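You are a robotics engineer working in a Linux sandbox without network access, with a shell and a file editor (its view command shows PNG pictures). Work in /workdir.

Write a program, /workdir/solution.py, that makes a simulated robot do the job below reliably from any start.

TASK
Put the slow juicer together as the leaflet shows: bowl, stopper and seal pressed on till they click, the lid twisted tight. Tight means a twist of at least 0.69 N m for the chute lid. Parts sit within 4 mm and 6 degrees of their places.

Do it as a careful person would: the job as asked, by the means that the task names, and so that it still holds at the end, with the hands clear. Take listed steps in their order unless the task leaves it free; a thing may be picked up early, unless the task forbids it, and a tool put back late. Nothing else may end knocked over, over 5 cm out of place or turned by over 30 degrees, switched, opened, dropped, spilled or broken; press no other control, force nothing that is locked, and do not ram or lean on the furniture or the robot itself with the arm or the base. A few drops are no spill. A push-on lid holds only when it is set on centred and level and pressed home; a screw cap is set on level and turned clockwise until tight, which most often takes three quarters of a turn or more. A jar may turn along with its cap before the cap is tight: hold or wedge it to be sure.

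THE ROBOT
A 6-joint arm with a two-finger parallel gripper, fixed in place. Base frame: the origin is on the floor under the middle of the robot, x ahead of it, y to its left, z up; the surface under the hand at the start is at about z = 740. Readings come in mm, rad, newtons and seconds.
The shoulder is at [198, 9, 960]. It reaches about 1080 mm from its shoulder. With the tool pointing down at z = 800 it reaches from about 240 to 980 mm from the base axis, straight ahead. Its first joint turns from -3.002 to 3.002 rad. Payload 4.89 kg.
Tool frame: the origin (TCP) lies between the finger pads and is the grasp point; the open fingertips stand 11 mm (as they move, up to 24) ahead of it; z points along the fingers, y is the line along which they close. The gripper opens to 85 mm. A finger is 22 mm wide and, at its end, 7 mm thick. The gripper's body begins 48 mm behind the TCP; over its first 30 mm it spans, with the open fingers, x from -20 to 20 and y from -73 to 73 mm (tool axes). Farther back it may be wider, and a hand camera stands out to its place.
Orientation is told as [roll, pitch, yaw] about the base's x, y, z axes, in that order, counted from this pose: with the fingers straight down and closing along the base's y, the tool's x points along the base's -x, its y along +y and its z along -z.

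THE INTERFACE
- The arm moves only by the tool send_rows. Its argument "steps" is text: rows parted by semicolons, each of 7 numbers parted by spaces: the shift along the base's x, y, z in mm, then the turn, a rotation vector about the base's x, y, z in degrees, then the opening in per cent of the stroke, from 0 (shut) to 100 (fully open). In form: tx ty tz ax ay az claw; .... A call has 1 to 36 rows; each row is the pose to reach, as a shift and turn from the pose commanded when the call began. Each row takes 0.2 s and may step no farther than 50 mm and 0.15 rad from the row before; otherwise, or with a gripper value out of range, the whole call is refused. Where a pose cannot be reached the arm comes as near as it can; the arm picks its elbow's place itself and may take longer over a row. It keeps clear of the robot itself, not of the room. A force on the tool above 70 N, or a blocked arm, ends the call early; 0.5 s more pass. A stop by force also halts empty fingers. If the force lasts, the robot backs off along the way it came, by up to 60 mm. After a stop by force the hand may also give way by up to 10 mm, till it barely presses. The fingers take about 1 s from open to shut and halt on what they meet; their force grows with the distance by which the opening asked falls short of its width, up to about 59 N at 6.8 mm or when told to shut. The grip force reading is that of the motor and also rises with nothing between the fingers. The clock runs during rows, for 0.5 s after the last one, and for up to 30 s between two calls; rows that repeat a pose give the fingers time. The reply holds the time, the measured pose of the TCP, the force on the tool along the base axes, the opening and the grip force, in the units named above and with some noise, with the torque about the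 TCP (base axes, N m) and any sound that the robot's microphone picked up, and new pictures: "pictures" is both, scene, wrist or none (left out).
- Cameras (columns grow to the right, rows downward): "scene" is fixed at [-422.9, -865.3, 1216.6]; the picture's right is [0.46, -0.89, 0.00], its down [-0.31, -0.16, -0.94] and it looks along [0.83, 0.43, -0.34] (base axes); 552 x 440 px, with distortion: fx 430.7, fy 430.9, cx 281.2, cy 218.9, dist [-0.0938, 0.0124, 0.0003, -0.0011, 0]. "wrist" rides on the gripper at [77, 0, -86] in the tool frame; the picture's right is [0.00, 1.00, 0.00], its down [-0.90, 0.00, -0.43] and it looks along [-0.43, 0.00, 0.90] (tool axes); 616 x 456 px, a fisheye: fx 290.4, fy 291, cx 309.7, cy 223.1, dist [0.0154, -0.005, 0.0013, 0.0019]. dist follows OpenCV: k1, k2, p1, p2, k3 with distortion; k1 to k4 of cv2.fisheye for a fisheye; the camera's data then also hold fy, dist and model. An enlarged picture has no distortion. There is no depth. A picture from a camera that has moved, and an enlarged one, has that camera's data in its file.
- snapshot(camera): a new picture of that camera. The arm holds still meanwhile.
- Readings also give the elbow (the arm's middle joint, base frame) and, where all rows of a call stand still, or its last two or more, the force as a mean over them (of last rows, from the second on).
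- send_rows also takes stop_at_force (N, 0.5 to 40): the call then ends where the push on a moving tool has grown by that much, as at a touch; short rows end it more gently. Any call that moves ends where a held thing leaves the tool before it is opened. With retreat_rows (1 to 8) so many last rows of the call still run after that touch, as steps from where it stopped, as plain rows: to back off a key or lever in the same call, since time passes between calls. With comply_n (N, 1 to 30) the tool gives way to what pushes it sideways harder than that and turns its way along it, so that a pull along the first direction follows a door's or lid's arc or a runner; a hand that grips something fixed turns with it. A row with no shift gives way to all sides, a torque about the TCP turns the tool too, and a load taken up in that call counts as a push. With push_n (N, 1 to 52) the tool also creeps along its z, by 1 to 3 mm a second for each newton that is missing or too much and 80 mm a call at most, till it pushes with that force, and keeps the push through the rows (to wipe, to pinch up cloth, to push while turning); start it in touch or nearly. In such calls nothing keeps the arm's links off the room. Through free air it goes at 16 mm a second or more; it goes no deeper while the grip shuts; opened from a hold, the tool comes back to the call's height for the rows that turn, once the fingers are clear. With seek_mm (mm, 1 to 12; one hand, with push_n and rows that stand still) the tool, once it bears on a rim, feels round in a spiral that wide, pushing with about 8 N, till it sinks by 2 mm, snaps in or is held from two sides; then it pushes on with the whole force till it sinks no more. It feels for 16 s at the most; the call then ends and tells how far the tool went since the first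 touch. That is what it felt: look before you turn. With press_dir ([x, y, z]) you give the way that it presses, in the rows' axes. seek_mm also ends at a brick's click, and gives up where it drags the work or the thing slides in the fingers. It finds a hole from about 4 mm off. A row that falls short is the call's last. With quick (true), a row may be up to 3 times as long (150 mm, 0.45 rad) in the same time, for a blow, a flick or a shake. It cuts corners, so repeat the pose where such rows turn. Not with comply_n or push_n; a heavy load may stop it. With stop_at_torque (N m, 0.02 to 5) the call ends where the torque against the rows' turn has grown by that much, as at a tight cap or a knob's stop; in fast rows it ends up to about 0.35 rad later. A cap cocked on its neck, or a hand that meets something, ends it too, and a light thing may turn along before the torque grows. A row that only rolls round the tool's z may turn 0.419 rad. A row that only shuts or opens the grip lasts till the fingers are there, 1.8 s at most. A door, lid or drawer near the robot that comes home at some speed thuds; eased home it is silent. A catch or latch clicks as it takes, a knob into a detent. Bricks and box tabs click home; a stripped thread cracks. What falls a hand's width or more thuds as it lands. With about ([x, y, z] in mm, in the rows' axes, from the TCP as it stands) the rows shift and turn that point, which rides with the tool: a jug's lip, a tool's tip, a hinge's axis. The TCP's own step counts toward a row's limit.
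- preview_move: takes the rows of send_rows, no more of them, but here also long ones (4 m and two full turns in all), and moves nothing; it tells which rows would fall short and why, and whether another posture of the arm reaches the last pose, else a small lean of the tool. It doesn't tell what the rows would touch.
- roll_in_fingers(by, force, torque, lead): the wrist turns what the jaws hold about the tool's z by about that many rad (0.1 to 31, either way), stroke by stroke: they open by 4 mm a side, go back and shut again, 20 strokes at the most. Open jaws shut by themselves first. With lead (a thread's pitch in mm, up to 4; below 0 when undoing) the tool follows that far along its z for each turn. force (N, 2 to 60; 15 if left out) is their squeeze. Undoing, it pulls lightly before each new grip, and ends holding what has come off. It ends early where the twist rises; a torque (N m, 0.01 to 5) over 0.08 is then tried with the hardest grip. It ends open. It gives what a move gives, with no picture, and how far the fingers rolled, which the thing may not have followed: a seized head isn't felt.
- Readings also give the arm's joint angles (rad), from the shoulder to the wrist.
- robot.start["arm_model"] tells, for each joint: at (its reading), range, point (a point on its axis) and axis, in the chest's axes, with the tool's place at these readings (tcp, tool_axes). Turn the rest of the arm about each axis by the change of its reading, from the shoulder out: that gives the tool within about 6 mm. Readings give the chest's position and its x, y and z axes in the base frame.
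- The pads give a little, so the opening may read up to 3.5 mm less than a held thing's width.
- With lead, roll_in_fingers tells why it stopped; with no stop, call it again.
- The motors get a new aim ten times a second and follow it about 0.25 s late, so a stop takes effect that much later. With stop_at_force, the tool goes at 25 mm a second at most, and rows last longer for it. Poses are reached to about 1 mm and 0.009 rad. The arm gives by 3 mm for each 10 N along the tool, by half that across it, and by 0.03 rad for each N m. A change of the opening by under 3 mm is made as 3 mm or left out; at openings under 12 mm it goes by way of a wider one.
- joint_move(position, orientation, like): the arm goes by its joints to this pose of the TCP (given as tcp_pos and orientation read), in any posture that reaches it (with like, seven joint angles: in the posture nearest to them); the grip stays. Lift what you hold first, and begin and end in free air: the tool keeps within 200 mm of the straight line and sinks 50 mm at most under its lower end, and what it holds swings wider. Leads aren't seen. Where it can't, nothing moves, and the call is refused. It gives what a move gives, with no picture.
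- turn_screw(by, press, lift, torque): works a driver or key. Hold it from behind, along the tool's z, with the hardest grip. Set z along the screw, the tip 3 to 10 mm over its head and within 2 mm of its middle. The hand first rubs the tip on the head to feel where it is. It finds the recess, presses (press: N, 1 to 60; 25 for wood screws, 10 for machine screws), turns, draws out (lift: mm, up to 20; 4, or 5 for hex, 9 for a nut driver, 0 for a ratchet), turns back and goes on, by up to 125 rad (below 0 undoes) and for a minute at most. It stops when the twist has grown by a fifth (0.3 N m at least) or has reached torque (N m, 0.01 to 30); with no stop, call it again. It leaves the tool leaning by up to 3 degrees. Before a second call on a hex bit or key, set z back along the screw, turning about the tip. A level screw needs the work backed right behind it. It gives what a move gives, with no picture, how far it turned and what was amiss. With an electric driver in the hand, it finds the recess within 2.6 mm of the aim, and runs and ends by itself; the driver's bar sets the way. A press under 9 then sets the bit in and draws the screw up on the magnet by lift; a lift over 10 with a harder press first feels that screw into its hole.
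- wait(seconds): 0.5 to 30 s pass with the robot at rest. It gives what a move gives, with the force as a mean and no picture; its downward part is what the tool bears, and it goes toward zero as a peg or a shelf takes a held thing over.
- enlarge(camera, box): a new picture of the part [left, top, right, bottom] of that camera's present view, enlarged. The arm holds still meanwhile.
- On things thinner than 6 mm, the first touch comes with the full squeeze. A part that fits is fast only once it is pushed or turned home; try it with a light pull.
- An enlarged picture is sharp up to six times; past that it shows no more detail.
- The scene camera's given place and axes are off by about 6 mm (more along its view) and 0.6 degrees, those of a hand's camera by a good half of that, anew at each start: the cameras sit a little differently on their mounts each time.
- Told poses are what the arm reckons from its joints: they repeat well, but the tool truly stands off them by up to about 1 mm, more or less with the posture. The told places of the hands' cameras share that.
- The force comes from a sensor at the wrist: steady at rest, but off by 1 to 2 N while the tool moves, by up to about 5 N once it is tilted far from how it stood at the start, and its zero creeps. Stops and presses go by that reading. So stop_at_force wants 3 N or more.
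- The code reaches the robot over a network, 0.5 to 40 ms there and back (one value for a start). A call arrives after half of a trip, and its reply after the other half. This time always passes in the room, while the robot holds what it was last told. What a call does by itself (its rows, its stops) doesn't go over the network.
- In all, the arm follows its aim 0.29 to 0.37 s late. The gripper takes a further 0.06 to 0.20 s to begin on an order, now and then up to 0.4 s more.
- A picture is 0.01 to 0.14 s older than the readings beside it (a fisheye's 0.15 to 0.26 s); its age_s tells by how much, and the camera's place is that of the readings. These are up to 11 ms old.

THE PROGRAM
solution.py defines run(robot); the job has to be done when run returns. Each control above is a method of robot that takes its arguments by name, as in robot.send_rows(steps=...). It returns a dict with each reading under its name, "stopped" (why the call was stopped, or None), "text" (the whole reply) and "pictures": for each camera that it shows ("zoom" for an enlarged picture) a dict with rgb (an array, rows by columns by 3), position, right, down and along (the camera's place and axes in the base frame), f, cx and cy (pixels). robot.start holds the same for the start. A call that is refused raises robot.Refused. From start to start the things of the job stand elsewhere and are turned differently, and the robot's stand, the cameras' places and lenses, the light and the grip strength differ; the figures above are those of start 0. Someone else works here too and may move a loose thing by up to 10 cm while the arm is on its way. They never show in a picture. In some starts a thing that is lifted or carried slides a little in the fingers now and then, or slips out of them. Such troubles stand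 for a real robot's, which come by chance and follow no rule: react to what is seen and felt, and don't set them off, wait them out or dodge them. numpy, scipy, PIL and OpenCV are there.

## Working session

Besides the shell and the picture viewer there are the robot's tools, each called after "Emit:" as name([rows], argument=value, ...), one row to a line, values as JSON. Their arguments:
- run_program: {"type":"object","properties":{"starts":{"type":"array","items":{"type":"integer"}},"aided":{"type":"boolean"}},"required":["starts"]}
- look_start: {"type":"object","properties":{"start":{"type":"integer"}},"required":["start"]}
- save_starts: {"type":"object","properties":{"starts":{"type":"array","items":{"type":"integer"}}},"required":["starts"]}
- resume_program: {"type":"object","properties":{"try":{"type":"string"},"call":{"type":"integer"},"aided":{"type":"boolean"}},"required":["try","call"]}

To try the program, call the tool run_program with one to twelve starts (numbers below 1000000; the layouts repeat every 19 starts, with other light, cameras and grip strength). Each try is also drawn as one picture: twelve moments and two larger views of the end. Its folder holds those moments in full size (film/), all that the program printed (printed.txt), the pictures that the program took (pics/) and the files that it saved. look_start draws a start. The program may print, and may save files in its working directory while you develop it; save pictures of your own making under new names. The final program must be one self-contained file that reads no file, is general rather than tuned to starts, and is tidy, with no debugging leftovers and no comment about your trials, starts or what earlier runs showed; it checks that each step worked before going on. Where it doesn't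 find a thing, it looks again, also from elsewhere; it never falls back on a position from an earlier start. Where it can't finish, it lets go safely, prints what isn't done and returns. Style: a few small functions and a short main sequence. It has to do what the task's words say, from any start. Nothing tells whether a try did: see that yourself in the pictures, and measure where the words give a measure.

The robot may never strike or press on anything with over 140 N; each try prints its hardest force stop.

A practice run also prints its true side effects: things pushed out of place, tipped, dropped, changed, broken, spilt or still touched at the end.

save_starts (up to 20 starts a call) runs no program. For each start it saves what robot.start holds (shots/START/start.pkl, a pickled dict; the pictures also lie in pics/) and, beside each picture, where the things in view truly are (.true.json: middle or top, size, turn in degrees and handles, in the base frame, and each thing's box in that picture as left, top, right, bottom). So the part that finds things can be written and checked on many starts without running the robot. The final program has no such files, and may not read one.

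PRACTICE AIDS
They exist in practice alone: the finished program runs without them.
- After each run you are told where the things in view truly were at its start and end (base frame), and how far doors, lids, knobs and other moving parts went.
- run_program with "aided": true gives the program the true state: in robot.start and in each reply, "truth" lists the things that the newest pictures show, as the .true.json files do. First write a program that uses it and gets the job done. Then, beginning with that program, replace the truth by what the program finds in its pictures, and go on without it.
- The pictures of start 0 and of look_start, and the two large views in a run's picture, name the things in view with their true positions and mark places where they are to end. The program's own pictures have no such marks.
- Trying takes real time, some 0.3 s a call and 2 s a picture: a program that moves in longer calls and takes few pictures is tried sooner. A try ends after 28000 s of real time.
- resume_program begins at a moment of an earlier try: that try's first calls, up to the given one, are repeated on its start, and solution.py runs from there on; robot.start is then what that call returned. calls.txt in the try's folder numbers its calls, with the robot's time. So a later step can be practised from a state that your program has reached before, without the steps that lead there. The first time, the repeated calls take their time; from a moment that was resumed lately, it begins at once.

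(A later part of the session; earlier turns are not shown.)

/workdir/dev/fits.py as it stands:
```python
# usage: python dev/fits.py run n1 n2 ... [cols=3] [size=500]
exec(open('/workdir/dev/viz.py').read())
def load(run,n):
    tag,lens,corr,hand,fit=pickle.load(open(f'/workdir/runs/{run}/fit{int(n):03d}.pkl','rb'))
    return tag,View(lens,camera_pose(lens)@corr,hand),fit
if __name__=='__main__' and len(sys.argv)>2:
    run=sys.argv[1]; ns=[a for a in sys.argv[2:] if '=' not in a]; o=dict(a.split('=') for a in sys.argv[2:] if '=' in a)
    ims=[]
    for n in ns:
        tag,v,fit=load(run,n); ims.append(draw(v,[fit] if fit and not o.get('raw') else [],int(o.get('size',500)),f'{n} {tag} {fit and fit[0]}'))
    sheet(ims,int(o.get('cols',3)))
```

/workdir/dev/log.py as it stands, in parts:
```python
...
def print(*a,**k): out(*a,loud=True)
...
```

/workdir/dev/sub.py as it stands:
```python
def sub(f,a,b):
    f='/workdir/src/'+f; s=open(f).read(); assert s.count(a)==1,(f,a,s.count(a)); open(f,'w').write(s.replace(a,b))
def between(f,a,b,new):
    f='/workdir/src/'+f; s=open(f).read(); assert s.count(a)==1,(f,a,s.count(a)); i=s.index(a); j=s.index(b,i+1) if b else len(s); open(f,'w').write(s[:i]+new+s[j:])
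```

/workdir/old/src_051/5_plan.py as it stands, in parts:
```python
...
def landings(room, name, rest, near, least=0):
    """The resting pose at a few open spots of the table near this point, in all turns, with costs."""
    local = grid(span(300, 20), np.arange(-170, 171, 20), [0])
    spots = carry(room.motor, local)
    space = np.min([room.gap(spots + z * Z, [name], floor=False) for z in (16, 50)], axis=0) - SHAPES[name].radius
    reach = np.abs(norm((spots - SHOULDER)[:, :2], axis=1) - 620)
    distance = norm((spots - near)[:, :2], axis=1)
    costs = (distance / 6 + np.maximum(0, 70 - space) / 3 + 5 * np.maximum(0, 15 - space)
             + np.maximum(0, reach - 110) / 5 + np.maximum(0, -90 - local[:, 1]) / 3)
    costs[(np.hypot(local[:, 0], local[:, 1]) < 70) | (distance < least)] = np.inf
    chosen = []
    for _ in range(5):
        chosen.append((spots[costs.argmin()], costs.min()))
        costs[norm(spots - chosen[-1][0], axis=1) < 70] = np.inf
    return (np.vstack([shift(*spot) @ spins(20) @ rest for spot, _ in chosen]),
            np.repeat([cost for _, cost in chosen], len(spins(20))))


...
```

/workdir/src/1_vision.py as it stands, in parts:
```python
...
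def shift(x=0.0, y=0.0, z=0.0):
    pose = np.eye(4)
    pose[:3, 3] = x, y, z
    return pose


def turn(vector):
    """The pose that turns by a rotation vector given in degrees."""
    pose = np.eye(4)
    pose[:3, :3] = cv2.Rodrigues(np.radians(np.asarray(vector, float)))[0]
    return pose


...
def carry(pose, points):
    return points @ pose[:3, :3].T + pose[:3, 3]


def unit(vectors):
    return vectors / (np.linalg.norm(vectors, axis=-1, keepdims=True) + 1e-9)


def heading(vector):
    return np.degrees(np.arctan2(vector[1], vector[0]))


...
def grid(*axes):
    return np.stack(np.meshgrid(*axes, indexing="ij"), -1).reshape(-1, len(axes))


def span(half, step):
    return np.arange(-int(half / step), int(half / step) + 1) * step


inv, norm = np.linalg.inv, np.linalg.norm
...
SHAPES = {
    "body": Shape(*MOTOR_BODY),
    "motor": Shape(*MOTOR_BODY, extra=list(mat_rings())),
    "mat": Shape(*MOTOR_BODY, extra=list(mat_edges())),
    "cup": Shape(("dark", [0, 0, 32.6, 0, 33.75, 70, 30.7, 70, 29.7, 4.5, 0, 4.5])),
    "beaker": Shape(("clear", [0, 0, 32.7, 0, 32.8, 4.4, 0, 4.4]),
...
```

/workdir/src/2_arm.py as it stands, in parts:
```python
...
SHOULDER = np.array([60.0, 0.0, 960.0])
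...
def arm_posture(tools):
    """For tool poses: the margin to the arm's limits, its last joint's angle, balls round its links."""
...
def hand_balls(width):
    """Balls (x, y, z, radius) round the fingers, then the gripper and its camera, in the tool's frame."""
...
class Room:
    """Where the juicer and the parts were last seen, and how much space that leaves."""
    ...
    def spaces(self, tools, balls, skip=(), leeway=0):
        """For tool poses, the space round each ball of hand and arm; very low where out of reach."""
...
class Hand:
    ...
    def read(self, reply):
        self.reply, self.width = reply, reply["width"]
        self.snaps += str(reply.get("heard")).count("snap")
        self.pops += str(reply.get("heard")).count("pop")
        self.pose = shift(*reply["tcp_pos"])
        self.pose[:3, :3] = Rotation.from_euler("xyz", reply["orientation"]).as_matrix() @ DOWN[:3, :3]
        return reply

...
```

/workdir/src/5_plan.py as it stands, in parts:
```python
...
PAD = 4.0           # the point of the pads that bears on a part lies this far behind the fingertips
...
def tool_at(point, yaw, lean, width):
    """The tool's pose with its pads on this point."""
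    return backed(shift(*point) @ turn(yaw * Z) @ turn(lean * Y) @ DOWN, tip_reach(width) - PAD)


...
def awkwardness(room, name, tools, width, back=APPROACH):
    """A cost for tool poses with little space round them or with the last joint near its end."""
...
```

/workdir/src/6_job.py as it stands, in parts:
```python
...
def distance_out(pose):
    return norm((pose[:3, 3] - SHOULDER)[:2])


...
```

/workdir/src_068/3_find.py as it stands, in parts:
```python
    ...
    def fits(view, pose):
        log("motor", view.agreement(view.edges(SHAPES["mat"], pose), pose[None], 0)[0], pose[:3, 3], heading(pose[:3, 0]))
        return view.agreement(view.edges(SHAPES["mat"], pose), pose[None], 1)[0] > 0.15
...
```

```bash
cd /workdir; cat src/4_parts.py src/5_plan.py
```

```text
# ----------------------------------------------------------- finding the parts

# Where the fingers take a part: the height over its foot, the width that they close on, the radius
# of the wall that they pinch (0 if they take it across), and how much narrower they are told to go.
Hold = namedtuple("Hold", "height width wall squeeze", defaults=(0, 8))


@dataclass
class Part:
    """Where a part belongs on the motor, and how it is handled."""
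    seat: tuple         # x and z of its foot in the motor's frame
    sink: float         # how far it goes down from first entering to its seat
    hold: Hold          # for putting it in; the height is that of the fingertips
    turning: list       # holds for turning it over
    key: float = 0      # it fits only at multiples of this turn
    press: tuple = ()   # height of a face to press on, and the fingers' opening for it
    play: float = 0     # how much too high it may stay until it is pressed or twisted home
    stop: float = -6    # the height over its seat to which it is lowered, unless it touches before


CUP_HOLDS = Hold(44, 67, 0, 5), [Hold(40, 66.6, 0, 5), Hold(64, 3, 32.2)]
PARTS = {
    "cup": Part((-100.9, 9.2), 5, *CUP_HOLDS),
    "beaker": Part((100.9, 9.2), 5, *CUP_HOLDS),
    "sieve": Part((100.9, 65), 14, Hold(15.5, 69.8, 0, 5), [Hold(20, 69.6, 0, 5), Hold(15, 69.6, 0, 5), Hold(25, 3, 33.3)]),
    "bowl": Part((0, 115.1), 48, Hold(26, 3, 54.4), [Hold(42, 3, 54.4), Hold(1, 42, 35, 12)], key=360, press=(6, 43), play=1),
    "stopper": Part((84.7, 126.6), 14, Hold(16, 21.8), [Hold(16.8, 21.8)], press=(28, 0), play=3),
    "seal": Part((0, 121.8), 42, Hold(4.2, 25.9, 0, 10), [Hold(1.5, 47.7, 0, 16), Hold(9, 25.9, 0, 10)],
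                 press=(3, 32), play=34),
    "frame": Part((0, 122), 46, Hold(48.5, 5, 48.8), [Hold(56, 5, 48.8), Hold(3, 7.8, 47.5)]),
    "basket": Part((0, 122), 60, Hold(62, 3, 43.05), [Hold(12, 73), Hold(67, 3, 43.05)], press=(73, 79)),
    "auger": Part((0, 136), 58, Hold(46, 13.8), [Hold(20, 53, 0, 15), Hold(53, 13.8)], key=180),
    "lid": Part((0, 158), 36, Hold(68, 44), [Hold(66, 44), Hold(85, 44), Hold(6, 3.4, 58.5)], play=3, stop=4.5),
    "hopper": Part((0, 242.8), 12, Hold(35.5, 3, 44.1), [Hold(7, 52), Hold(46.5, 3, 44.1)]),
    "pusher": Part((0, 208.8), 50, Hold(75, 27.6), [Hold(36, 35.4), Hold(83, 27.6)]),
}
SURE = 0.4      # the rating from which a fit counts

# Corners, in the motor's frame, of its mat, of the leaflet and of what lies beyond the table's edges.
BACKDROP = [grid([-143, 143], [-60, 60], [8]),
            np.vstack([grid([-100, 310], [243], [0]), grid([-100, 310], [386], [268])]),
            grid([-700, 700], [-700, -245], [0]), grid([-800, -402], [-300, 600], [0])]


def before(name):
    """The parts that go in ahead of this one."""
    return list(PARTS)[:list(PARTS).index(name)]


def seat_of(room, name):
    x, z = PARTS[name].seat
    return room.motor @ shift(x, 0, z)


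def middle(name, pose):
    return carry(pose, SHAPES[name].height / 2 * Z)


def peaks(view, shape, rest, half, count, wood):
    """The likeliest level shifts of this resting pose, by the picture's edges and colours."""
    step = float(np.clip(half / 30, 1.5, 3))
    offsets = grid(span(half, step), span(half, step))
    scores = view.likeness(shape, slid(rest, offsets), step / 2, wood)
    for _ in range(count):
        best = offsets[scores.argmax()]
        scores[norm(offsets - best, axis=1) < 12] = -1
        yield slid(rest, best[None])[0]


def best_spin(views, shape, pose, half):
    """The pose turned about its own axis till the edges that tell its turn fit best."""
    keys = shape.rims[len(shape.round.rims):]

    def support(view, pose):
        eye = carry(inv(pose), view.pose[:3, 3])
        seen = keys[view.shows(carry(pose, keys[:, :3])) & shape.shows(keys[:, :3], eye)]
        return view.agreement(seen, pose[None], shape.radius / 90)[0] * len(seen)
    turns = span(half, 1.25 if half < 90 else 70 / shape.radius) if len(keys) else [0]
    return max((pose @ turn(a * Z) for a in turns), key=lambda pose: sum(support(view, pose) for view in views))


def on_the_level(views, shape, pose):
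    """Fits a resting part closely, leaving its height and tilt as they are."""
    return refine(views, shape, pose, [4, 4, 0, 0, 0, 2], shift(*pose[:3, 3]))


def pin_down(view, shape, pose, spin):
    """Fits a resting part that is known to within a few mm."""
    pose = best_of(view, shape.round, slid(pose, grid(span(4, 0.8), span(4, 0.8))), 0.5)
    if abs(pose[2, 2]) < 0.9:
        pose = best_turned(view, shape.round, pose, span(12, 3), grid(span(6, 1), span(6, 1)), 0.7)
    return on_the_level([view], shape, best_spin([view], shape, pose, spin))


def sightings(view, name, rests, half, wood, spin=180):
    """Rated poses of the part round these resting poses, two for each way to rest, the best first."""
    shape, found = SHAPES[name], []
    for _, alike in itertools.groupby(rests, lambda rest: round(tilt_of(rest))):
        rough = [pose for rest in alike for pose in peaks(view, shape.round, rest, half, 1 if half < 30 else 4, wood)]
        rough.sort(key=lambda pose: -view.rating(shape.round, pose, wood))
        found += [pin_down(view, shape, pose, spin) for pose in rough[:2]]
    return sorted(((view.rating(shape, pose, wood), pose) for pose in found), key=lambda s: -s[0])


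def taken(room, name, pose):
    """Whether another part is known to stand at this spot of the table."""
    return any(norm(middle(name, pose) - middle(other, at)) < 0.8 * SHAPES[other].radius
               for other, at in room.parts.items() if other != name and on_table(other, at))


def on_table(name, pose):
    return carry(pose, SHAPES[name].hull)[:, 2].min() < TABLE + 4


def table_spots(room):
    return [room.motor @ shift(x, y) for x, y in
            ((260, -140), (260, 130), (0, 170), (-260, 160), (-260, -140), (0, -170))]


def survey(hand, room):
    """Looks over the table round the motor and notes where the parts stand."""
    views, found = [], []
    for spot in table_spots(room):
        with suppress(Mishap):
            views.append((hand.look(carry(spot, 30 * Z), 200, 430), spot))
    if not views:
        raise Mishap("the table cannot be seen")
    room.wood = np.median([view.tone[::9, ::9] ** 2 + 2 for view, _ in views], axis=(0, 1, 2))
    for name, (view, spot) in itertools.product(PARTS, views):
        rest = spot @ SHAPES[name].rests()[-1 if name == "stopper" else 0]
        found += [(rating, name, pose) for rating, pose in sightings(view, name, [rest], 230, room.wood)]
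    for rating, name, pose in sorted(found, key=lambda s: -s[0]):
        if rating > SURE and name not in room.parts and not taken(room, name, pose):
            room.parts[name] = pose
            log("survey", name, rating, middle(name, pose))


def all_rests(name, spot):
    """Every way in which the part can rest on the table at this spot."""
    return [shift(*spot[:2], TABLE) @ turn(yaw * Z) @ rest for rest in SHAPES[name].rests()
            for yaw in (np.arange(0, 360, 15) if abs(rest[2, 2]) < 0.9 else [0])]


def two_views(hand, room, name, spot):
    """Slanted pictures from two sides of a spot where the part may be."""
    radius, views = SHAPES[name].radius, [None]
    for aside in (0, 80):
        yaw = heading(-hand.pose[:3, 0]) + np.copysign(aside, arm_posture(hand.pose[None])[1][0])
        views.append(hand.look(spot, 65 + radius, 170 + radius, yaw, -17, views[-1]))
        views[-1].screens = room.screens(name, spot)
    return views[1:]


def can_lie(room, name, pose):
    """Whether the part could lie like this: on something, and not sunk into anything."""
    points = carry(pose, SHAPES[name].hull)
    speared = tilt_of(pose) > 60 and SHAPES[name].inside(carry(inv(pose) @ room.motor, 150 * Z))
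    return (points[:, 2].min() > TABLE - 3.5 and abs(room.gap(points, [name]).min()) < 10.5
            and not speared and not taken(room, name, pose))


def freely(views, shape, pose, reaches=(2.2, 1.5, 0.9, 0.6)):
    """Fits a part closely in all its freedoms."""
    return refine(views, shape, pose, [2, 2, 2, 2, 2, 1], pose @ shift(z=shape.height / 2), reaches)


def seat_fits(views, room, name, spot):
    """Poses of the part on the way down to its seat, or at its seat in any turn."""
    shape, seat = SHAPES[name], seat_of(room, name)
    if norm(spot - middle(name, seat)) < 30:
        for height in np.arange(0, PARTS[name].sink, 4):
            yield freely(views, shape, raised(seat, height))
        yield freely(views, shape, best_spin(views, shape, freely(views, shape, seat), 180))


def table_fits(views, room, name, spot):
    """Poses of the part resting on the table near this spot, or propped up a little."""
    for view in views if spot[2] < TABLE + 50 else ():
        for _, pose in sightings(view, name, all_rests(name, spot), 60, room.wood)[:4]:
            yield on_the_level(views, SHAPES[name], pose)
            yield freely(views, SHAPES[name], pose, (4, 3, 2, 1.2, 0.8, 0.6))


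def tumbled_fits(views, room, name, spot):
    """Poses of the part at any height and angle near this spot."""
    shape = SHAPES[name]

    def best(centre, turns, offsets, blur):
        found = []
        for turned in turns:
            poses = slid(centre @ turned @ shift(z=-shape.height / 2), offsets)
            scores = np.min([view.likeness(shape.round, poses, blur, room.wood) for view in views], axis=0)
            scores[poses[:, 2, 3] + (shape.round.hull @ poses[0, 2, :3]).min() < TABLE - 6] = -1
            found.append((scores.max(), poses[scores.argmax()]))
        return [pose for _, pose in sorted(found, key=lambda s: -s[0])]
    slightly = [turn([*tilt, 0]) for tilt in grid(span(8, 4), span(8, 4))]
    for tilt in range(0, 181, 15):
        yaws = np.linspace(0, 360, 1 + int(23 * np.sin(np.radians(tilt))), endpoint=False)
        for pose in best(shift(*spot), [turn(yaw * Z) @ turn(tilt * Y) for yaw in yaws], grid(*[span(48, 6)] * 3), 2.5)[:2]:
            pose = best(pose @ shift(z=shape.height / 2), slightly, grid(*[span(6, 1.5)] * 3), 1)[0]
            yield freely(views, shape, best_spin(views, shape, freely(views, shape.round, pose), 180))


def look_for(hand, room, name, spot):
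    """The rating and pose of the part's best fit near this spot, however it lies."""
    views, found = two_views(hand, room, name, spot), [(0, None)]
    room.parts.pop(name, None)
    for search, enough in (seat_fits, 0.45), (table_fits, 0.53), (tumbled_fits, 0):
        for pose in search(views, room, name, spot):
            if search is seat_fits or can_lie(room, name, pose):
                rating = np.mean([view.rating(SHAPES[name], pose, room.wood) for view in views])
                found.append((rating + 0.04 * is_resting(name, pose), pose))
        rating, pose = max(found, key=lambda s: s[0])
        if rating > enough:
            break
    if rating > 0: log("look", name, search.__name__, np.sort([s[0] for s in found[1:]])[::-1][:3], carry(inv(room.motor), middle(name, pose)), tilt_of(pose), view=views[0], fit=(name, pose)); log("look#", view=views[1], fit=(name, pose))
    return rating, pose


def is_resting(name, pose):
    """Whether this is exactly one of the part's poses at rest on the table."""
    return any(np.allclose((raised(rest, TABLE) - pose)[2, 2:], 0, atol=0.01) for rest in SHAPES[name].rests())


def suspects(view, room, name, spot):
    """Rated spots of a wide view where something unknown looks like the part."""
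    for corners in BACKDROP:
        view.explain(carry(room.motor, corners))
    for other, pose in {"body": room.motor, **room.parts}.items():
        if other != name:
            view.explain(carry(pose, SHAPES[other].hull))
    return [(rating, middle(name, pose)) for rating, pose in sightings(view, name, all_rests(name, spot), 180, room.wood)
            if can_lie(room, name, pose)][:2]


def likely_spots(hand, room, name):
    """Where the part was last seen, then what looks like it all over the table, then the juicer."""
    seat, level = middle(name, seat_of(room, name)), TABLE + SHAPES[name].height / 2
    last, faint = [np.r_[middle(name, room.parts[name])[:2], level]] if name in room.parts else [], []
    yield from [seat for spot in last if norm((spot - seat)[:2]) < 70]
    yield from [spot for spot in last if norm((spot - room.motor[:3, 3])[:2]) > 70]
    for spot in last + [pose[:3, 3] for pose in table_spots(room)]:
        with suppress(Mishap):
            view = hand.look(np.r_[spot[:2], TABLE + 30], 200, 400)
            for rating, seen in suspects(view, room, name, spot):
                log("wide", name, rating, carry(inv(room.motor), seen), view=view)
                faint.append((rating, seen))
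                if rating > 0.8 * SURE:
                    yield seen
    yield seat
    yield from [seen for _, seen in sorted(faint, key=lambda s: -s[0])[:6]]
    yield from carry(room.motor, np.array([[0, 0, 150], [100, 0, 60], [-100, 0, 60]]))
    yield from carry(room.motor, grid([-160, -80, 0, 80, 160], [-75, 75], [level - TABLE]))


def locate(hand, room, name):
    """Looks for the part until it is found; a doubtful fit gets a second look."""
    for spot in likely_spots(hand, room, name):
        with suppress(Mishap):
            rating, pose = look_for(hand, room, name, spot)
            if 0.75 * SURE < rating <= SURE:
                rating, pose = look_for(hand, room, name, middle(name, pose))
            if rating > SURE:
                room.parts[name] = pose
                return
    raise Mishap(f"the {name} is not found")


# ------------------------------------------------------------ planning grasps

PAD = 4.0           # the point of the pads that bears on a part lies this far behind the fingertips
APPROACH = 70       # from this far the fingers come straight at a part
TOO_AWKWARD = 130


def tool_at(point, yaw, lean, width):
    """The tool's pose with its pads on this point."""
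    return backed(shift(*point) @ turn(yaw * Z) @ turn(lean * Y) @ DOWN, tip_reach(width) - PAD)


def open_for(width):
    return min(STROKE, width + 26)


def let_go_for(width):
    return min(STROKE, width + 14)


def turning_opening(room, name, hold):
    """The opening for taking a part to turn it; narrower where it lies on or in something."""
    return min(STROKE, hold.width + (18 if is_resting(name, room.parts[name]) else 11))


def spins(step):
    return np.array([turn(angle * Z) for angle in np.arange(0, 360, step)])


def awkwardness(room, name, tools, width, back=APPROACH):
    """A cost for tool poses with little space round them or with the last joint near its end."""
    balls = hand_balls(width)
    spaces = np.min([room.spaces(backed(tools, share * back), balls, [name]) for share in (0, 0.3, 1)], axis=0)
    fingers, rest = spaces[:, :FINGER_BALLS].min(axis=1), spaces[:, FINGER_BALLS:].min(axis=1)
    touch = np.minimum(fingers, spaces[:, len(balls):].min(axis=1) - 2)
    roll = np.abs(arm_posture(tools)[1])
    failed = sum(norm((tools - tool) * [40, 40, 40, 1], axis=(1, 2)) < 20 for tool in room.failed_grasps)
    return (roll / 40 + np.maximum(0, roll - 140) / 2 + np.maximum(0, 8 - fingers) + 40 * np.maximum(0, -touch)
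            + np.maximum(0, 22 - rest) + 10 * np.maximum(0, 5 - rest) + 30 * failed)


def picking_costs(room, name, tools, hold, opening):
    """The awkwardness of taking a part, and more where the fingers would shut on something else as well."""
    fingers = hand_balls(hold.width)[:FINGER_BALLS]
    swept = np.vstack([fingers + out * np.sign(fingers) * [0, 1, 0, 0] for out in (-4, 3)])
    shut = room.spaces(tools, swept, [name])[:, :len(swept)].min(axis=1)
    return awkwardness(room, name, tools, opening) + 40 * np.maximum(0, -1 - shut)


def plan_fitting(room, name):
    """The cost, grasp (in the part's frame) and pose at the seat that leave most room to put a part in."""
    part, hold = PARTS[name], PARTS[name].hold
    choices = grid(np.arange(0, 360, 15), np.arange(0, -41, -8), (1, -1) if hold.wall else (0,))
    leans = np.radians(choices[:, 1])
    heights = hold.height + PAD * np.cos(leans) - 11 * np.sin(leans)
    grasps = np.array([turn(spin * Z) @ tool_at([0, side * hold.wall, height], 0, lean, hold.width)
                       for (spin, lean, side), height in zip(choices, heights)])
    costs = picking_costs(room, name, room.parts[name] @ grasps, hold, open_for(hold.width)) - 0.8 * choices[:, 1]
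    if name == "bowl":
        costs += 40 * np.sin(np.radians(choices[:, 0])) ** 4
    seats, plans = seat_of(room, name) @ spins(part.key or 15), []
    for i in np.argsort(costs)[:max(24, 288 // len(seats))]:
        tools, width = seats @ grasps[i], let_go_for(hold.width)
        there = np.maximum(awkwardness(room, name, tools, width),
                           awkwardness(room, name, raised(tools, part.sink + 20), width, 0))
        plans.append((costs[i] + there.min(), grasps[i], seats[there.argmin()]))
    return min(plans, key=lambda plan: plan[0])


def next_poses(name, pose):
    """Poses, with costs, to which one regrasp can turn the part: at rest, or on edge to topple further."""
    shape, tilt = SHAPES[name], tilt_of(pose)
    rests = [rest for rest in shape.rests() if tilt - 115 < tilt_of(rest) < max(1, tilt - 30)]
    found = [(rest, 30 * (tilt_of(rest) > 1)) for rest in rests]
    for by, lift in itertools.product((100, 112), (0, 14)):
        if tilt - by > 8 and shape.falls_on(tilt - by):
            found.append((raised(shape.on_edge(tilt - by), lift), 45 + lift))
    return found


def fits_round(name, hold, grasp):
    """Whether the open fingers pass the part on their way in, and shut on nothing but the hold."""
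    def clear(width, back):
        balls = hand_balls(width)
        return (SHAPES[name].distance(carry(backed(grasp, back), balls[:, :3])) - balls[:, 3]).min()
    return all(clear(let_go_for(hold.width), back) > 0 for back in (0, 8, 16)) and clear(hold.width, 0) > -2.6


def turning_grasps(name, before, after):
    """Holds and grasps with which a part can be taken in one pose and set down in the other."""
    on_level = is_resting(name, before)
    for hold, side, split in itertools.product(PARTS[name].turning, (0, 180), span(54, 9)):
        slant = split - (tilt_of(before) + tilt_of(after)) / 2
        leans = np.radians([tilt_of(pose) + slant for pose in (before, after)])
        heights = np.array([carry(pose, hold.height * Z)[2] - TABLE for pose in (before, after)])
        for flank, aside in itertools.product({hold.wall, -hold.wall}, [0] if on_level else [0, -7, 7]):
            deepest = min(12, *(heights - 1 - 11 * np.abs(np.sin(leans)) + aside * np.sin(leans)) / np.cos(leans))
            for depth in np.arange(deepest, 2, -4) if np.abs(leans).max() < 1.3 else ():
                grasp = shift(0, flank, hold.height) @ turn(slant * Y) @ shift(-aside) @ turn(side * Z) @ DOWN
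                grasp = backed(grasp, tip_reach(hold.width) - depth)
                if fits_round(name, hold, grasp):
                    yield hold, grasp, 15 * (hold != PARTS[name].turning[0]) + abs(split) / 4 + (12 - depth) / 2 + abs(aside)
                    if on_level:
                        break


def at_its_turn(room, name):
    """The room as it will be when this part's turn comes."""
    later = copy.copy(room)
    later.parts = {**room.parts, **{other: seat_of(room, other) for other in before(name)}}
    return later


def landings(room, name, rest, near, least=0):
    """The resting pose at a few open spots of the table near this point, in all turns, with costs."""
    local = grid(span(300, 20), np.arange(-170, 171, 20), [0])
    spots = carry(room.motor, local)
    space = np.min([room.gap(spots + z * Z, [name], floor=False) for z in (16, 50)], axis=0) - SHAPES[name].radius
    arm = at_its_turn(room, name).spaces(slid(DOWN, spots + 50 * Z), np.zeros((0, 4)), [name]).min(axis=1)
    reach = np.abs(norm((spots - SHOULDER)[:, :2], axis=1) - 620)
    distance = norm((spots - near)[:, :2], axis=1)
    distance_on = norm((spots - seat_of(room, name)[:3, 3])[:, :2], axis=1)
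    costs = (distance / 6 + distance_on / 12 + np.maximum(0, 70 - space) / 1.5 + 5 * np.maximum(0, 15 - space)
             + np.maximum(0, reach - 110) / 5 + np.maximum(0, -90 - local[:, 1]) / 3 + np.clip(110 - 2 * arm, 0, 150))
    costs[(np.hypot(local[:, 0], local[:, 1]) < 70) | (distance < least)] = np.inf
    chosen = []
    for _ in range(6):
        chosen.append((spots[costs.argmin()], costs.min()))
        costs[norm(spots - chosen[-1][0], axis=1) < 70] = np.inf
    return (np.vstack([shift(*spot) @ spins(20) @ rest for spot, _ in chosen]),
            np.repeat([cost for _, cost in chosen], len(spins(20))))


def onward_costs(room, name, poses, rest):
    """For poses in which a part may be set down, how awkward it is to take it from there and turn it on."""
    costs = [np.full(len(poses), 80)]
    if tilt_of(rest) < 20 or not is_resting(name, poses[0]):
        return 0
    for then, _ in next_poses(name, rest):
        later = poses @ inv(rest) @ then
        for hold, grasp, cost in turning_grasps(name, poses[0], later[0]):
            here, there = (awkwardness(room, name, at @ grasp, let_go_for(hold.width) + 4) for at in (poses, later))
            costs.append(cost + here + there.min())
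    return np.min(costs, axis=0)


def plan_moving(room, name):
    """The cost, hold, grasp and end pose to bring a part nearer to upright, or else into the open."""
    start, plans = room.parts[name], []
    turns = turn(heading(-start[2, :2]) * Z) @ spins(10)
    same = min(SHAPES[name].rests(), key=lambda rest: abs(tilt_of(rest) - tilt_of(start)))
    options = next_poses(name, start) if tilt_of(same) > 1 else []
    for rest, detour in [*options, (same, 110)]:
        ends, end_costs = landings(room, name, rest, middle(name, start), 40 * (rest is same))
        end_costs += detour + onward_costs(room, name, ends, rest)
        for hold, grasp, cost in turning_grasps(name, start, ends[0]):
            picks = start @ turns @ grasp
            here = (picking_costs(room, name, picks, hold, turning_opening(room, name, hold)) + cost
                    - 5 * picks[:, 2, 0] + 60 * picks[:, 2, 1] ** 2)
            if name == "bowl":
                here += 150 * (np.abs(picks[:, :3, 1] @ start[:3, 0]) > 0.75)
            if here.min() < TOO_AWKWARD:
                there = awkwardness(room, name, ends @ grasp, let_go_for(hold.width))
                swing = 1.5 * norm(picks[:, None, :3, 1] - (ends @ grasp)[:, :3, 1], axis=2) ** 2
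                total = here[:, None] + there + swing + end_costs
                i, j = np.unravel_index(total.argmin(), total.shape)
                plans.append((total[i, j], max(here[i], there[j]), hold, turns[i] @ grasp, ends[j] @ inv(turns[i])))
    if not plans:
        return np.inf, None, None, None
    _, cost, hold, grasp, end = min(plans, key=lambda plan: plan[0])
    return cost, hold, grasp, raised(end, max(0, TABLE - carry(end, SHAPES[name].hull)[:, 2].min()))
```

```bash
cd /workdir; cat src/6_job.py; cat dev/e4.py
```

```text
# ------------------------------------------------------------ taking and placing

def see_again(hand, room, name, half):
    """Fits the part afresh from where the hand is; tells whether it is still there."""
    pose = room.parts[name]
    points = carry(pose, SHAPES[name].hull)
    view = hand.picture(np.vstack([points + half * way for way in (X, -X, Y, -Y)]))
    view.screens = room.screens(name, pose[:3, 3])
    rating, seen = sightings(view, name, [pose], half, room.wood, spin=2 * half)[0]
    log("see", name, rating, seen[:3, 3] - pose[:3, 3], norm(turn_of(seen @ inv(pose))), view=view, fit=(name, seen))
    if rating > 0.7 * SURE and norm(turn_of(seen @ inv(pose))) < half:
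        room.parts[name] = seen
        return True
    close = view.rating(SHAPES[name], seen) > 0.15 and norm(middle(name, seen) - middle(name, pose)) < 3
    return close or not on_table(name, pose)


def view_of_load(hand, room):
    points = carry(hand.pose @ hand.load.pose, SHAPES[hand.load.name].hull)
    view = hand.picture(np.vstack([points + 8 * way for way in (X, -X, Y, -Y, -Z)]))
    view.screens = room.screens(hand.load.name, points.mean(axis=0))
    return view


def held_fit(view, shape, expected):
    """The best fit, in the tool's frame, of a part that may have slid or swung between the pads."""
    tool, width = view.hand
    pads, slack = tool @ shift(z=tip_reach(width) - 2 * PAD), [1, 1, 1, 0.7, 1, 0.5]
    slides = np.array([shift(x, 0, z) @ turn(a * Y) for x, z, a in grid(span(9, 1.5), span(15, 1.5), span(18, 2))])
    fits = [tool @ expected]
    for rough in fits[0], best_of(view, shape, pads @ slides @ inv(pads) @ fits[0], 0.8):
        pose = best_spin([view], shape, refine([view], shape, rough, slack, pads, (2.5, 1.5)), 25)
        fits.append(refine([view], shape, pose, slack, pads, (1.2, 0.8, 0.6)))
    ratings = np.array([view.rating(shape, fit) for fit in fits])
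    log("held", ratings)
    return inv(tool) @ fits[np.argmax(ratings - [0, 0.03, 0.08])]


def held_rating(view, shape, fit):
    return view.rating(shape, view.hand[0] @ fit)


def note_grip(hand, room, hold):
    """Measures the part that was just gripped and still rests; a soft one is squashed by the grip."""
    load, shape, soft = hand.load, SHAPES[hand.load.name], hand.load.name == "seal"
    load.view = view = view_of_load(hand, room)
    tool = view.hand[0]
    expected = tool @ np.diag([1, min(1, hand.width / hold.width) if soft else 1, 1, 1]) @ load.pose
    level = refine([view], shape, expected, [2, 2, 0, 0.1, 0.1, 0.5], reaches=(2.5, 1.5, 0.9, 0.6))
    load.pose = inv(tool) @ level @ inv(expected) @ tool @ load.pose
    load.fit = held_fit(view, shape, inv(tool) @ level)
    rating = held_rating(view, shape, load.fit)
    log("gripped", load.name, rating, level[:3, 3] - expected[:3, 3], (tool @ load.fit)[:3, 3] - level[:3, 3], hand.width, hand.reply["finger_force"], view=view, fit=(load.name, tool @ load.fit))
    if rating < 0.1 or not (0.6 if soft else 0.85) * hold.width - 3.5 < hand.width < hold.width + 6:
        hand.let_go()
        hand.fingers(open_for(hold.width))
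        raise Mishap(f"the fingers have missed the {load.name}")


def gauge(hand, room):
    """Measures whether the part has slid in the fingers: then its new fit does not suit the picture before."""
    load, shape = hand.load, SHAPES[hand.load.name]
    view = view_of_load(hand, room)
    fit = held_fit(view, shape, load.fit)
    old, new = held_rating(load.view, shape, load.fit), held_rating(load.view, shape, fit)
    now = held_rating(view, shape, fit)
    pose = fit @ inv(load.fit) @ load.pose
    log("gauge", load.name, old, new, now, pose[:3, 3] - load.pose[:3, 3], turn_of(pose @ inv(load.pose)), hand.width, view=view, fit=(load.name, view.hand[0] @ fit))
    if now < 0.35 * old:
        raise Mishap(f"the {load.name} has shifted in the fingers")
    if new < old - 0.03:
        load.pose, load.view = pose, view
    load.fit = fit


def lift_clear(hand, room):
    """Lifts the held part straight up till it is free of what stands round it."""
    heights = np.arange(25, 95, 5)
    spaces = room.spaces(np.array([raised(hand.pose, h) for h in heights]), hand.balls(), leeway=7).min(axis=1)
    hand.rise(heights[np.minimum(spaces, 14).argmax()])


def take(hand, room, name, hold, grasp, opening):
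    """Grips the part, after two last looks on the way in, and lifts it."""
    hand.opening = opening
    room.failed_grasps.append(room.parts[name] @ grasp)
    hand.travel(backed(room.parts[name] @ grasp, APPROACH))
    if not see_again(hand, room, name, 14):
        raise Mishap(f"the {name} is not where it was")
    hand.settle(backed(room.parts[name] @ grasp, APPROACH))
    if not hand.glide(backed(hand.pose, -APPROACH), 6, stop_at_force=6):
        short = (inv(hand.pose) @ room.parts[name] @ grasp)[2, 3]
        if short > 4:
            raise Mishap(f"the fingers met something at the {name}")
        grasp = backed(grasp, max(0, short) + 1)
    if not see_again(hand, room, name, 5):
        raise Mishap(f"the {name} is not between the fingers")
    hand.settle(room.parts[name] @ grasp)
    hand.fingers(hold.width - hold.squeeze)
    source = room.parts.pop(name)
    hand.load = Load(name, inv(hand.pose) @ source, hand.width, source)
    note_grip(hand, room, hold)
    lift_clear(hand, room)
    gauge(hand, room)
    room.failed_grasps.pop()


def release(hand):
    """Opens the fingers where the part now rests and draws them off."""
    width = hand.load.width
    hand.let_go()
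    hand.fingers(let_go_for(width))
    hand.glide(backed(hand.pose, APPROACH), 15)


def height_over(hand, target):
    return (hand.pose @ hand.load.pose)[2, 3] - target[2, 3]


def touch_down(hand, target, height, stop):
    """Lowers the held part from this height over its target down to `stop`, or till it touches."""
    hand.settle(raised(target @ inv(hand.load.pose), height), hand.load.pose[:3, 3])
    hand.rise(stop - height_over(hand, target), 4, stop_at_force=5)
    log("lowered", carry(inv(target), (hand.pose @ hand.load.pose)[:3, 3]), hand.reply["contact_force"], bool(hand.reply["stopped"]))


def lower(hand, room, target, sink, stop, aside=np.zeros(3)):
    """Carries the held part over its target, measures it in the fingers and lowers it."""
    hand.travel(shift(*aside) @ raised(target @ inv(hand.load.pose), sink + 15))
    gauge(hand, room)
    touch_down(hand, target, sink + 6, stop)


def work_in(hand, room, seat):
    """Gets a part that has come to rest above its seat all the way down: by feel, then from above again."""
    part = PARTS[hand.load.name]

    def is_in():
        return -4 < height_over(hand, seat) < 3 + part.play
    for tries in range(4):
        if is_in():
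            return
        if tries % 2:
            hand.rise(part.sink + 15 - height_over(hand, seat))
            gauge(hand, room)
            touch_down(hand, seat, part.sink + 6, part.stop)
        else:
            hand.follow([hand.pose] * 3, push_n=9, seek_mm=3, press_dir=[0, 0, -1])
            with suppress(Mishap):
                gauge(hand, room)
            log("felt", carry(inv(seat), (hand.pose @ hand.load.pose)[:3, 3]), hand.reply["contact_force"], hand.reply["ft_torque"])
    if not is_in():
        raise Mishap(f"the {hand.load.name} does not go in")


def prod(hand, room, name):
    """Pushes a part that the fingers cannot get round toward the open, with their closed tips at its top."""
    points = carry(room.parts[name], SHAPES[name].hull)
    top = points[points[:, 2] > points[:, 2].max() - 3].mean(axis=0)
    in_juicer = norm((top - room.motor[:3, 3])[:2]) < 60
    goal = room.motor if in_juicer else landings(room, name, shift(), top, 60)[0][0]
    way = unit((goal[:3, 3] - top) * [1, 1, 0])
    choices = grid(span(180, 15), [0, -15, -30, -45], [2, 4, 7, 10])
    tools = np.array([tool_at(top - 18 * way + (PAD - depth) * Z, yaw, lean, 0) for yaw, lean, depth in choices])
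    costs = np.max([awkwardness(room, name, shift(*step * way) @ tools, 0) for step in (0, 10, 20)], axis=0)
    costs -= choices[:, 1] / 2 + 2 * choices[:, 2]
    log("prod", name, costs.min(), choices[costs.argmin()], carry(inv(room.motor), top), carry(inv(room.motor), goal[:3, 3]))
    if costs.min() > TOO_AWKWARD:
        raise Mishap(f"there is no room to take the {name}")
    hand.fingers(0)
    hand.travel(backed(tools[costs.argmin()], 50))
    hand.glide(tools[costs.argmin()], 4, stop_at_force=4)
    if not hand.glide(shift(*(30 + SHAPES[name].radius) * way) @ hand.pose, 4, stop_at_force=8):
        hand.glide(shift(*25 * way + 22 * Z) @ hand.pose, 3, stop_at_force=12)
    log("prodded", carry(inv(room.motor), carry(hand.pose, 23.6 * Z)), hand.reply["stopped"])
    hand.glide(backed(hand.pose, 50), 10)


def distance_out(pose):
    return norm((pose[:3, 3] - SHOULDER)[:2])


def draw_nearer(hand, room, name):
    """Slides a part that stands out of reach toward the robot, the closed fingertips pressing on its near edge."""
    pose, shape = room.parts[name], SHAPES[name]
    way = unit((SHOULDER - pose[:3, 3]) * [1, 1, 0])
    edge = shape.hull[np.hypot(*shape.hull.T[:2]) > shape.radius - 4, 2].max()
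    choices = grid(span(40, 5), np.arange(-65, -29, 5), span(40, 10), [8, 14, 22])
    tools = np.array([tool_at(pose[:3, 3] + (shape.radius - inward) * carry(turn(side * Z), way) + (edge + 2 * PAD) * Z,
                              heading(-way) + yaw, lean, 0) for yaw, lean, side, inward in choices])
    costs = np.max([awkwardness(room, name, shift(*step * way) @ tools, 0, 0) for step in (0, 40, 80)], axis=0)
    tool = tools[(costs + np.abs(choices[:, 2]) / 2 - choices[:, 3] / 2).argmin()]
    log("draw", name, costs.min(), choices[(costs + np.abs(choices[:, 2]) / 2 - choices[:, 3] / 2).argmin()], arm_posture(tool[None])[0])
    if costs.min() > TOO_AWKWARD:
        raise Mishap(f"the {name} is out of reach")
    hand.fingers(0)
    hand.travel(raised(tool, 25))
    hand.rise(-35, 4, stop_at_force=4)
    log("touch", hand.pose[:3, 3] - tool[:3, 3], hand.reply["contact_force"])
    hand.follow([shift(*step * way) @ hand.pose for step in range(0, 81, 5)], push_n=6, press_dir=[0, 0, -1])
    log("drawn", hand.pose[:3, 3] - tool[:3, 3], hand.reply["contact_force"])
    hand.rise(60)


def move_over(hand, room, name, helping=False):
    """Turns a part toward upright or sets it in the open; if it is hemmed in, moves its neighbour or prods it."""
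    cost, hold, grasp, end = plan_moving(room, name)
    log("turning", name, cost, hold and list(hold), *([station(room.parts[name] @ grasp)[3:], station(end @ grasp)[3:], tilt_of(room.parts[name]), tilt_of(end), middle(name, end) - middle(name, room.parts[name])] if hold else []))
    gaps = {other: SHAPES[other].distance(carry(inv(pose) @ room.parts[name], SHAPES[name].hull)).min()
            for other, pose in room.parts.items() if other != name and on_table(other, pose)}
    if cost < TOO_AWKWARD:
        take(hand, room, name, hold, grasp, turning_opening(room, name, hold))
        lower(hand, room, end, 4, -6)
        release(hand)
    elif distance_out(room.parts[name]) > 1000:
        draw_nearer(hand, room, name)
    elif helping or min(gaps.values(), default=99) > 60:
        prod(hand, room, name)
    else:
        neighbour = min(gaps, key=gaps.get)
        locate(hand, room, neighbour)
        move_over(hand, room, neighbour, helping=True)
    locate(hand, room, name)


def put_in(hand, room, name):
    """Stands the part up if need be, carries it to its seat and lets go of it there."""
    part = PARTS[name]
    for _ in range(6):
        cost, grasp, seat = plan_fitting(room, name) if tilt_of(room.parts[name]) < 30 else (np.inf, None, None)
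        if cost < TOO_AWKWARD:
            log("plan", name, cost, station(room.parts[name] @ grasp)[3:], station(seat @ grasp)[3:])
            take(hand, room, name, part.hold, grasp, open_for(part.hold.width))
            lower(hand, room, seat, part.sink, part.stop, -14 * (name == "cup") * room.motor[:3, 0])
            work_in(hand, room, seat)
            return release(hand)
        move_over(hand, room, name)
    raise Mishap(f"the {name} does not stand up")


def recover(hand, room):
    """After a mishap: sets down on the table what is still held, and draws the hand back."""
    for _ in range(4):
        with suppress(Mishap, hand.robot.Refused):
            if not hand.load:
                hand.glide(backed(hand.pose, 45), 6, stop_at_force=10)
                return hand.fingers(let_go_for(hand.width))
            name, grasp, rest = hand.load.name, inv(hand.load.pose), hand.load.source.copy()
            rest[:3, 3] -= [*middle(name, rest)[:2], carry(rest, SHAPES[name].hull)[:, 2].min()]
            ends, costs = landings(room, name, rest, hand.load.source[:3, 3])
            end = ends[(costs + awkwardness(room, name, ends @ grasp, let_go_for(hand.width))).argmin()]
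            lift_clear(hand, room)
            hand.travel(raised(end @ grasp, 40))
            hand.rise(-55, 5, stop_at_force=5)
            return release(hand)
    if hand.load:
        hand.rise(TABLE - hand.pose[2, 3], 5, stop_at_force=5)
        release(hand)


# ------------------------------------------------------------------ fastening

PUSH_ON = {"bowl", "stopper", "seal"}
PRESS_AFTER = {"bowl": ["bowl"], "stopper": ["bowl", "stopper"], "seal": ["seal", "stopper"],
               "auger": ["basket", "stopper"]}      # where to press after a pop
HARDEST_PUSH = 50   # N
TIGHT = 0.7         # N m


def press(hand, room, name):
    """Presses on the part with the fingertips, harder and harder, till a click is heard."""
    height, opening = PARTS[name].press
    face, yaws = carry(seat_of(room, name), (height + PAD) * Z), span(180, 15)
    tools = np.array([tool_at(face, heading(-hand.pose[:3, 0]) + yaw, 0, opening) for yaw in yaws])
    tool = tools[(awkwardness(room, name, tools, opening) + np.abs(yaws) / 30).argmin()]
    hand.fingers(opening)
    hand.travel(raised(tool, 60))
    hand.settle(raised(tool, 60))
    snaps, zero = hand.snaps, hand.reply["contact_force"][2]
    hand.rise(-65, 5, stop_at_force=5)
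    for _ in range(25):
        if hand.snaps > snaps or hand.reply["contact_force"][2] - zero > HARDEST_PUSH:
            break
        hand.follow([raised(hand.pose, -2)] * 3)
        log("push", hand.pose[2, 3] - tool[2, 3], hand.reply["contact_force"], hand.reply["ft_torque"], hand.width, hand.reply["finger_force"])
    hand.rise(80)


def click_missing(hand, name):
    """Whether fewer clicks stand than there are push-on parts up to this one; a pop takes a click back."""
    return hand.snaps - hand.pops < len(PUSH_ON & {*before(name), name})


def click_home(hand, room, name):
    """Once this part is in, presses till every push-on part so far has clicked."""
    if name not in PRESS_AFTER:
        return
    for face in 3 * (PRESS_AFTER[name] if hand.pops else [name]):
        if click_missing(hand, name):
            press(hand, room, face)
    if click_missing(hand, name):
        raise Mishap("a click is missing")


def twist_tight(hand, room):
    """Turns the lid by its chute till the twist stays over TIGHT; a push keeps the motor from turning along."""
    width = PARTS["lid"].hold.width
    top = carry(seat_of(room, "lid"), (47.5 + PAD) * Z)
    tools = np.array([tool_at(top, yaw, 0, width) for yaw in span(180, 10)])
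    strokes = [awkwardness(room, "lid", tools @ turn(a * Z), let_go_for(width)) for a in (0, 75, 150)]
    tool = tools[(np.sum(strokes, axis=0) + 1000 * (arm_posture(tools)[1] > 0)).argmin()]
    hand.opening = let_go_for(width)
    hand.travel(raised(tool, 65))
    hand.settle(raised(tool, 65))
    if not hand.rise(-60, 6, stop_at_force=6):
        raise Mishap("the fingers met something at the lid")
    hand.settle(raised(tool, 1))
    zero, twists, turned = hand.reply["ft_torque"][2], np.zeros(1), 0
    try:
        hand.fingers(0)
        while (twists > TIGHT).sum() < 5 and twists[-1] < 1.2 * TIGHT and turned < 150:
            step = np.clip((TIGHT - twists.max()) / 0.045, 1.5, min(12, 3 + turned))
            hand.follow([hand.pose @ turn(step * share * Z) for share in (0.4, 0.8, 1, 1)],
                        push_n=28 if twists.max() > 0.25 else 5)
            twists, turned = np.r_[twists, hand.reply["ft_torque"][2] - zero], turned + step
            log("twist", turned, twists[-1], hand.pose[:3, 3] - tool[:3, 3], hand.reply["contact_force"], hand.width)
        hand.follow([hand.pose @ turn(-1.2 * Z)] * 3, push_n=2)
    finally:
        hand.fingers(let_go_for(width))
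    hand.rise(65)
    if twists.max() < TIGHT:
        raise Mishap("the lid does not come tight")


# ------------------------------------------------------------------- the job

LOOSE = ("cup", "beaker", "sieve", "hopper", "pusher")      # looked at once more at the end
RESTS_ON = {"sieve": "beaker", "pusher": "hopper"}


def sits(room, name, play=0.0):
    """Whether the part was last seen at its seat, or at most `play` above it."""
    off, key = inv(seat_of(room, name)) @ room.parts[name], PARTS[name].key
    spin = abs(wrap(heading(off[:3, 0]) * 360 / key)) * key / 360 if key else 0
    return (norm(off[:2, 3]) < 3.2 + play / 8 and -3 < off[2, 3] < 3 + play
            and max(tilt_of(off), spin) < 4.5 + play / 2)


def check(hand, room, name, play=0.0):
    """Looks at the part's seat and fails unless the part sits there."""
    locate(hand, room, name)
    if not sits(room, name, play):
        raise Mishap(f"the {name} does not sit in its place")


def fetch(hand, room, name):
    """Brings a part nearer if the arm would have to lie low over the juicer when the part's turn comes."""
    for _ in range(3):
        if distance_out(room.parts[name]) > 800 and plan_fitting(at_its_turn(room, name), name)[0] > 30:
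            move_over(hand, room, name)


def install(hand, room, name):
    """Puts one part in and makes it fast."""
    play = PARTS[name].play
    if not sits(room, name, play):
        if name in RESTS_ON:
            review(hand, room, RESTS_ON[name])
        elif before(name) and on_table(name, room.parts[name]):
            click_home(hand, room, before(name)[-1])
        put_in(hand, room, name)
        check(hand, room, name, play)
    click_home(hand, room, name)
    if name == "lid":
        if click_missing(hand, name):
            move_over(hand, room, name)
            raise Mishap("a part under the lid has come loose")
        twist_tight(hand, room)
    if play:
        check(hand, room, name)


def persist(step, hand, room, name):
    """Does a step with a part; it looks afresh after a mishap, and first of all where the part's turn matters."""
    for tries in range(10):
        if tries or name not in room.parts or (PARTS[name].key and step is install):
            locate(hand, room, name)
        try:
            return step(hand, room, name)
        except (Mishap, hand.robot.Refused) as mishap:
            print(f"{name}: {mishap}")
            save(hand, room, "mishap")
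            recover(hand, room)
    raise Mishap(f"the {name} could not be put in")


def review(hand, room, name):
    """Looks whether a loose part still sits in its place, and puts it back if not."""
    locate(hand, room, name)
    persist(install, hand, room, name)


def run(robot):
    room = Room()
    hand = Hand(robot, room)
    undone = list(PARTS)
    try:
        find_juicer(hand, room)
        survey(hand, room)
        save(hand, room, "survey")
        for name in PARTS:
            with suppress(Mishap):
                persist(fetch, hand, room, name)
        for name in PARTS:
            persist(install, hand, room, name)
            undone.remove(name)
            save(hand, room, name)
        for name in LOOSE:
            undone = [name]
            review(hand, room, name)
        if click_missing(hand, "pusher"):
            undone = ["the clicks"]
            raise Mishap("a pop was heard under the tight lid")
        print("The juicer is put together.")
    except (Mishap, robot.Refused) as mishap:
        print(f"Stopped, as {mishap}. Not done: {', '.join(undone)}.")
    recover(hand, room)
def run(robot):
    global LOUD
    hand,room=restore(robot,'073_start92',39); hand.load=None; hand.read(robot.start); LOUD=True; QUIET.update(['held','look#','gauge','see'])
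    try:
        fetch(hand,room,'lid')
    except Exception as e: print(repr(e))
```

```bash
cd /workdir; python3 - <<'E'
exec(open('dev/sub.py').read())
sub('src/6_job.py',"span(40, 10), [8, 14, 22])","span(40, 10), [5, 10, 20])")
sub('src/6_job.py',"0, 0) for step in (0, 40, 80)]","0, 0) for step in (7, 40, 80)]")
E
./build.sh dev/log.py dev/e4.py; cat dev/t39.py | head -40
```

```text
exec(open('/workdir/dev/fits.py').read().split("if __name__")[0])
log=lambda *a,**k:None
def rm(r,n): room=Room(); room.__dict__.update(pickle.load(open(f'/workdir/runs/{r}/ck_{n}.pkl','rb'))[1]); return room
room=rm('073_start92',39); name='lid'; shape=SHAPES[name]
for x,y in ((-320,334),(-367,280),(-205,347),(-300,300),(-250,320)):
    pose=room.parts['lid']=room.motor@shift(x,y,0)
    way = unit((SHOULDER - pose[:3, 3]) * [1, 1, 0])
    edge=44
    choices = grid(span(60, 5), np.arange(-65, -19, 5), span(40, 10), [5,8, 14])
    tools = np.array([tool_at(pose[:3, 3] + (shape.radius - inward) * carry(turn(side * Z), way) + (edge + 2 * PAD) * Z,heading(-way) + yaw, lean, 0) for yaw, lean, side, inward in choices])
    m=arm_posture(tools)[0]; sp=np.min([room.spaces(shift(*s*way)@tools,hand_balls(0),['lid'],leeway=500) for s in (0,40)],axis=0)
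    rows=np.c_[m,sp.min(1),sp.argmin(1)-len(hand_balls(0)),choices]; ok=rows[rows[:,1]>2]
    print((x,y),round(distance_out(pose)),'best reach',rows[rows[:,0].argmax()].round(),'free:',ok[ok[:,0].argmax()].round())Traceback (most recent call last):
  File "<stdin>", line 2, in <module>
  File "<string>", line 2, in sub
FileNotFoundError: [Errno 2] No such file or directory: '/workdir/src/src/6_job.py'
```

Emit:
resume_program(try="073_start92", call=39)

```text
start 92: the program ran to its end; ended at 137 s after 0 calls; force stops 0; side effects: none; picture: runs/075_start92/film.png
truly, at the start (base frame, mm): 
truly, at the end (base frame, mm): 
turning lid inf None
draw lid 1227.07 [-15.0, -55.0, 0.0, 8.0] 0.7
Mishap('the lid is out of reach')
```

```bash
cd /workdir; python3 - <<'E'
exec(open('dev/sub.py').read())
sub('6_job.py',"span(40, 10), [8, 14, 22])","span(40, 10), [5, 10, 20])")
sub('6_job.py',"0, 0) for step in (0, 40, 80)]","0, 0) for step in (7, 40, 80)]")
E
./build.sh dev/log.py dev/e4.py; grep -n "5, 10, 20\|(7, 40" solution.py
```

```text
1484:    choices = grid(span(40, 5), np.arange(-65, -29, 5), span(40, 10), [5, 10, 20])
1487:    costs = np.max([awkwardness(room, name, shift(*step * way) @ tools, 0, 0) for step in (7, 40, 80)], axis=0)
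```

Emit:
resume_program(try="073_start92", call=39)

```text
start 92: the program ran to its end; ended at 137 s after 0 calls; force stops 0; side effects: none; picture: runs/076_start92/film.png
truly, at the start (base frame, mm): 
truly, at the end (base frame, mm): 
turning lid inf None
draw lid 299.24 [-20.0, -55.0, -10.0, 5.0] -3.8
Mishap('the lid is out of reach')
```

```bash
cd /workdir; cat > dev/t40.py <<'E'
exec(open('/workdir/dev/fits.py').read().split("if __name__")[0])
log=lambda *a,**k:None
def rm(r,n): room=Room(); room.__dict__.update(pickle.load(open(f'/workdir/runs/{r}/ck_{n}.pkl','rb'))[1]); return room
room=rm('073_start92',39); name='lid'; shape=SHAPES[name]
print({k:carry(inv(room.motor),v[:3,3]).round() for k,v in room.parts.items()}, room.motor[:3,3])
pose=room.parts['lid']; print(distance_out(pose))
way = unit((SHOULDER - pose[:3, 3]) * [1, 1, 0]); edge=44
choices = grid(span(40, 5), np.arange(-65, -29, 5), span(40, 10), [5,10,20])
tools = np.array([tool_at(pose[:3, 3] + (shape.radius - inward) * carry(turn(side * Z), way) + (edge + 2 * PAD) * Z,heading(-way) + yaw, lean, 0) for yaw, lean, side, inward in choices])
m=arm_posture(tools)[0]
C=np.array([awkwardness(room, name, shift(*step * way) @ tools, 0, 0) for step in (7, 20, 40, 60, 80)])
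for i in np.argsort(C[:2].max(0))[:6]:
    print(choices[i],m[i].round(),C[:,i].round())
    for s in (7,40,80):
        sp=room.spaces((shift(*s*way)@tools[i])[None],hand_balls(0),['lid'])[0]; print('   ',s,sp.min().round(),sp.argmin()-len(hand_balls(0)))
E
python3 dev/t40.py
```

```text
{'seal': array([ -44., -183.,    0.]), 'sieve': array([ 119., -181.,    0.]), 'hopper': array([-100.,  137.,    0.]), 'cup': array([-166., -120.,    0.]), 'basket': array([195., 138.,   0.]), 'bowl': array([-346.,  -45.,    0.]), 'stopper': array([  36., -163.,   28.]), 'beaker': array([ 280., -204.,    0.]), 'frame': array([243., -21.,   0.]), 'pusher': array([ 85., 124.,   0.]), 'auger': array([-207.,   91.,    0.]), 'lid': array([-320.,  334.,    0.])} [ 572.26864718 -544.94586074  740.        ]
1121.886392962724
[-15 -50 -20   5] -5.0 [  9.  11.  16. 118. 386.]
    7 13.0 -6
    40 6.0 21
    80 -5.0 21
[-20 -50   0   5] -6.0 [  9.  13.  26. 203. 471.]
    7 13.0 21
    40 4.0 21
    80 -6.0 21
[-10 -50 -30   5] -5.0 [ 15.  32. 236. 503. 770.]
    7 7.0 21
    40 -2.0 21
    80 -12.0 21
[-15 -50 -10  10] -6.0 [ 16.  46. 296. 564. 831.]
    7 6.0 21
    40 -3.0 21
    80 -13.0 21
[-15 -50 -10   5] -2.0 [ 17.  54. 321. 589. 855.]
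    7 5.0 21
    40 -3.0 21
    80 -14.0 21
[-20 -50  10   5] -6.0 [ 25. 108. 375. 642. 909.]
    7 4.0 21
    40 -4.0 21
    80 -15.0 21
```

```bash
cd /workdir; python3 - <<'E'
exec(open('dev/sub.py').read())
sub('6_job.py',"for step in (7, 40, 80)]","for step in (7, 45)]")
sub('6_job.py',"for step in range(0, 81, 5)]","for step in range(0, 46, 5)]")
sub('6_job.py',"""    for _ in range(3):
        if distance_out""","""    for _ in range(5):
        if distance_out""")
E
./build.sh dev/log.py dev/e4.py; grep -c "(7, 45)" solution.py
```

```text
1
```

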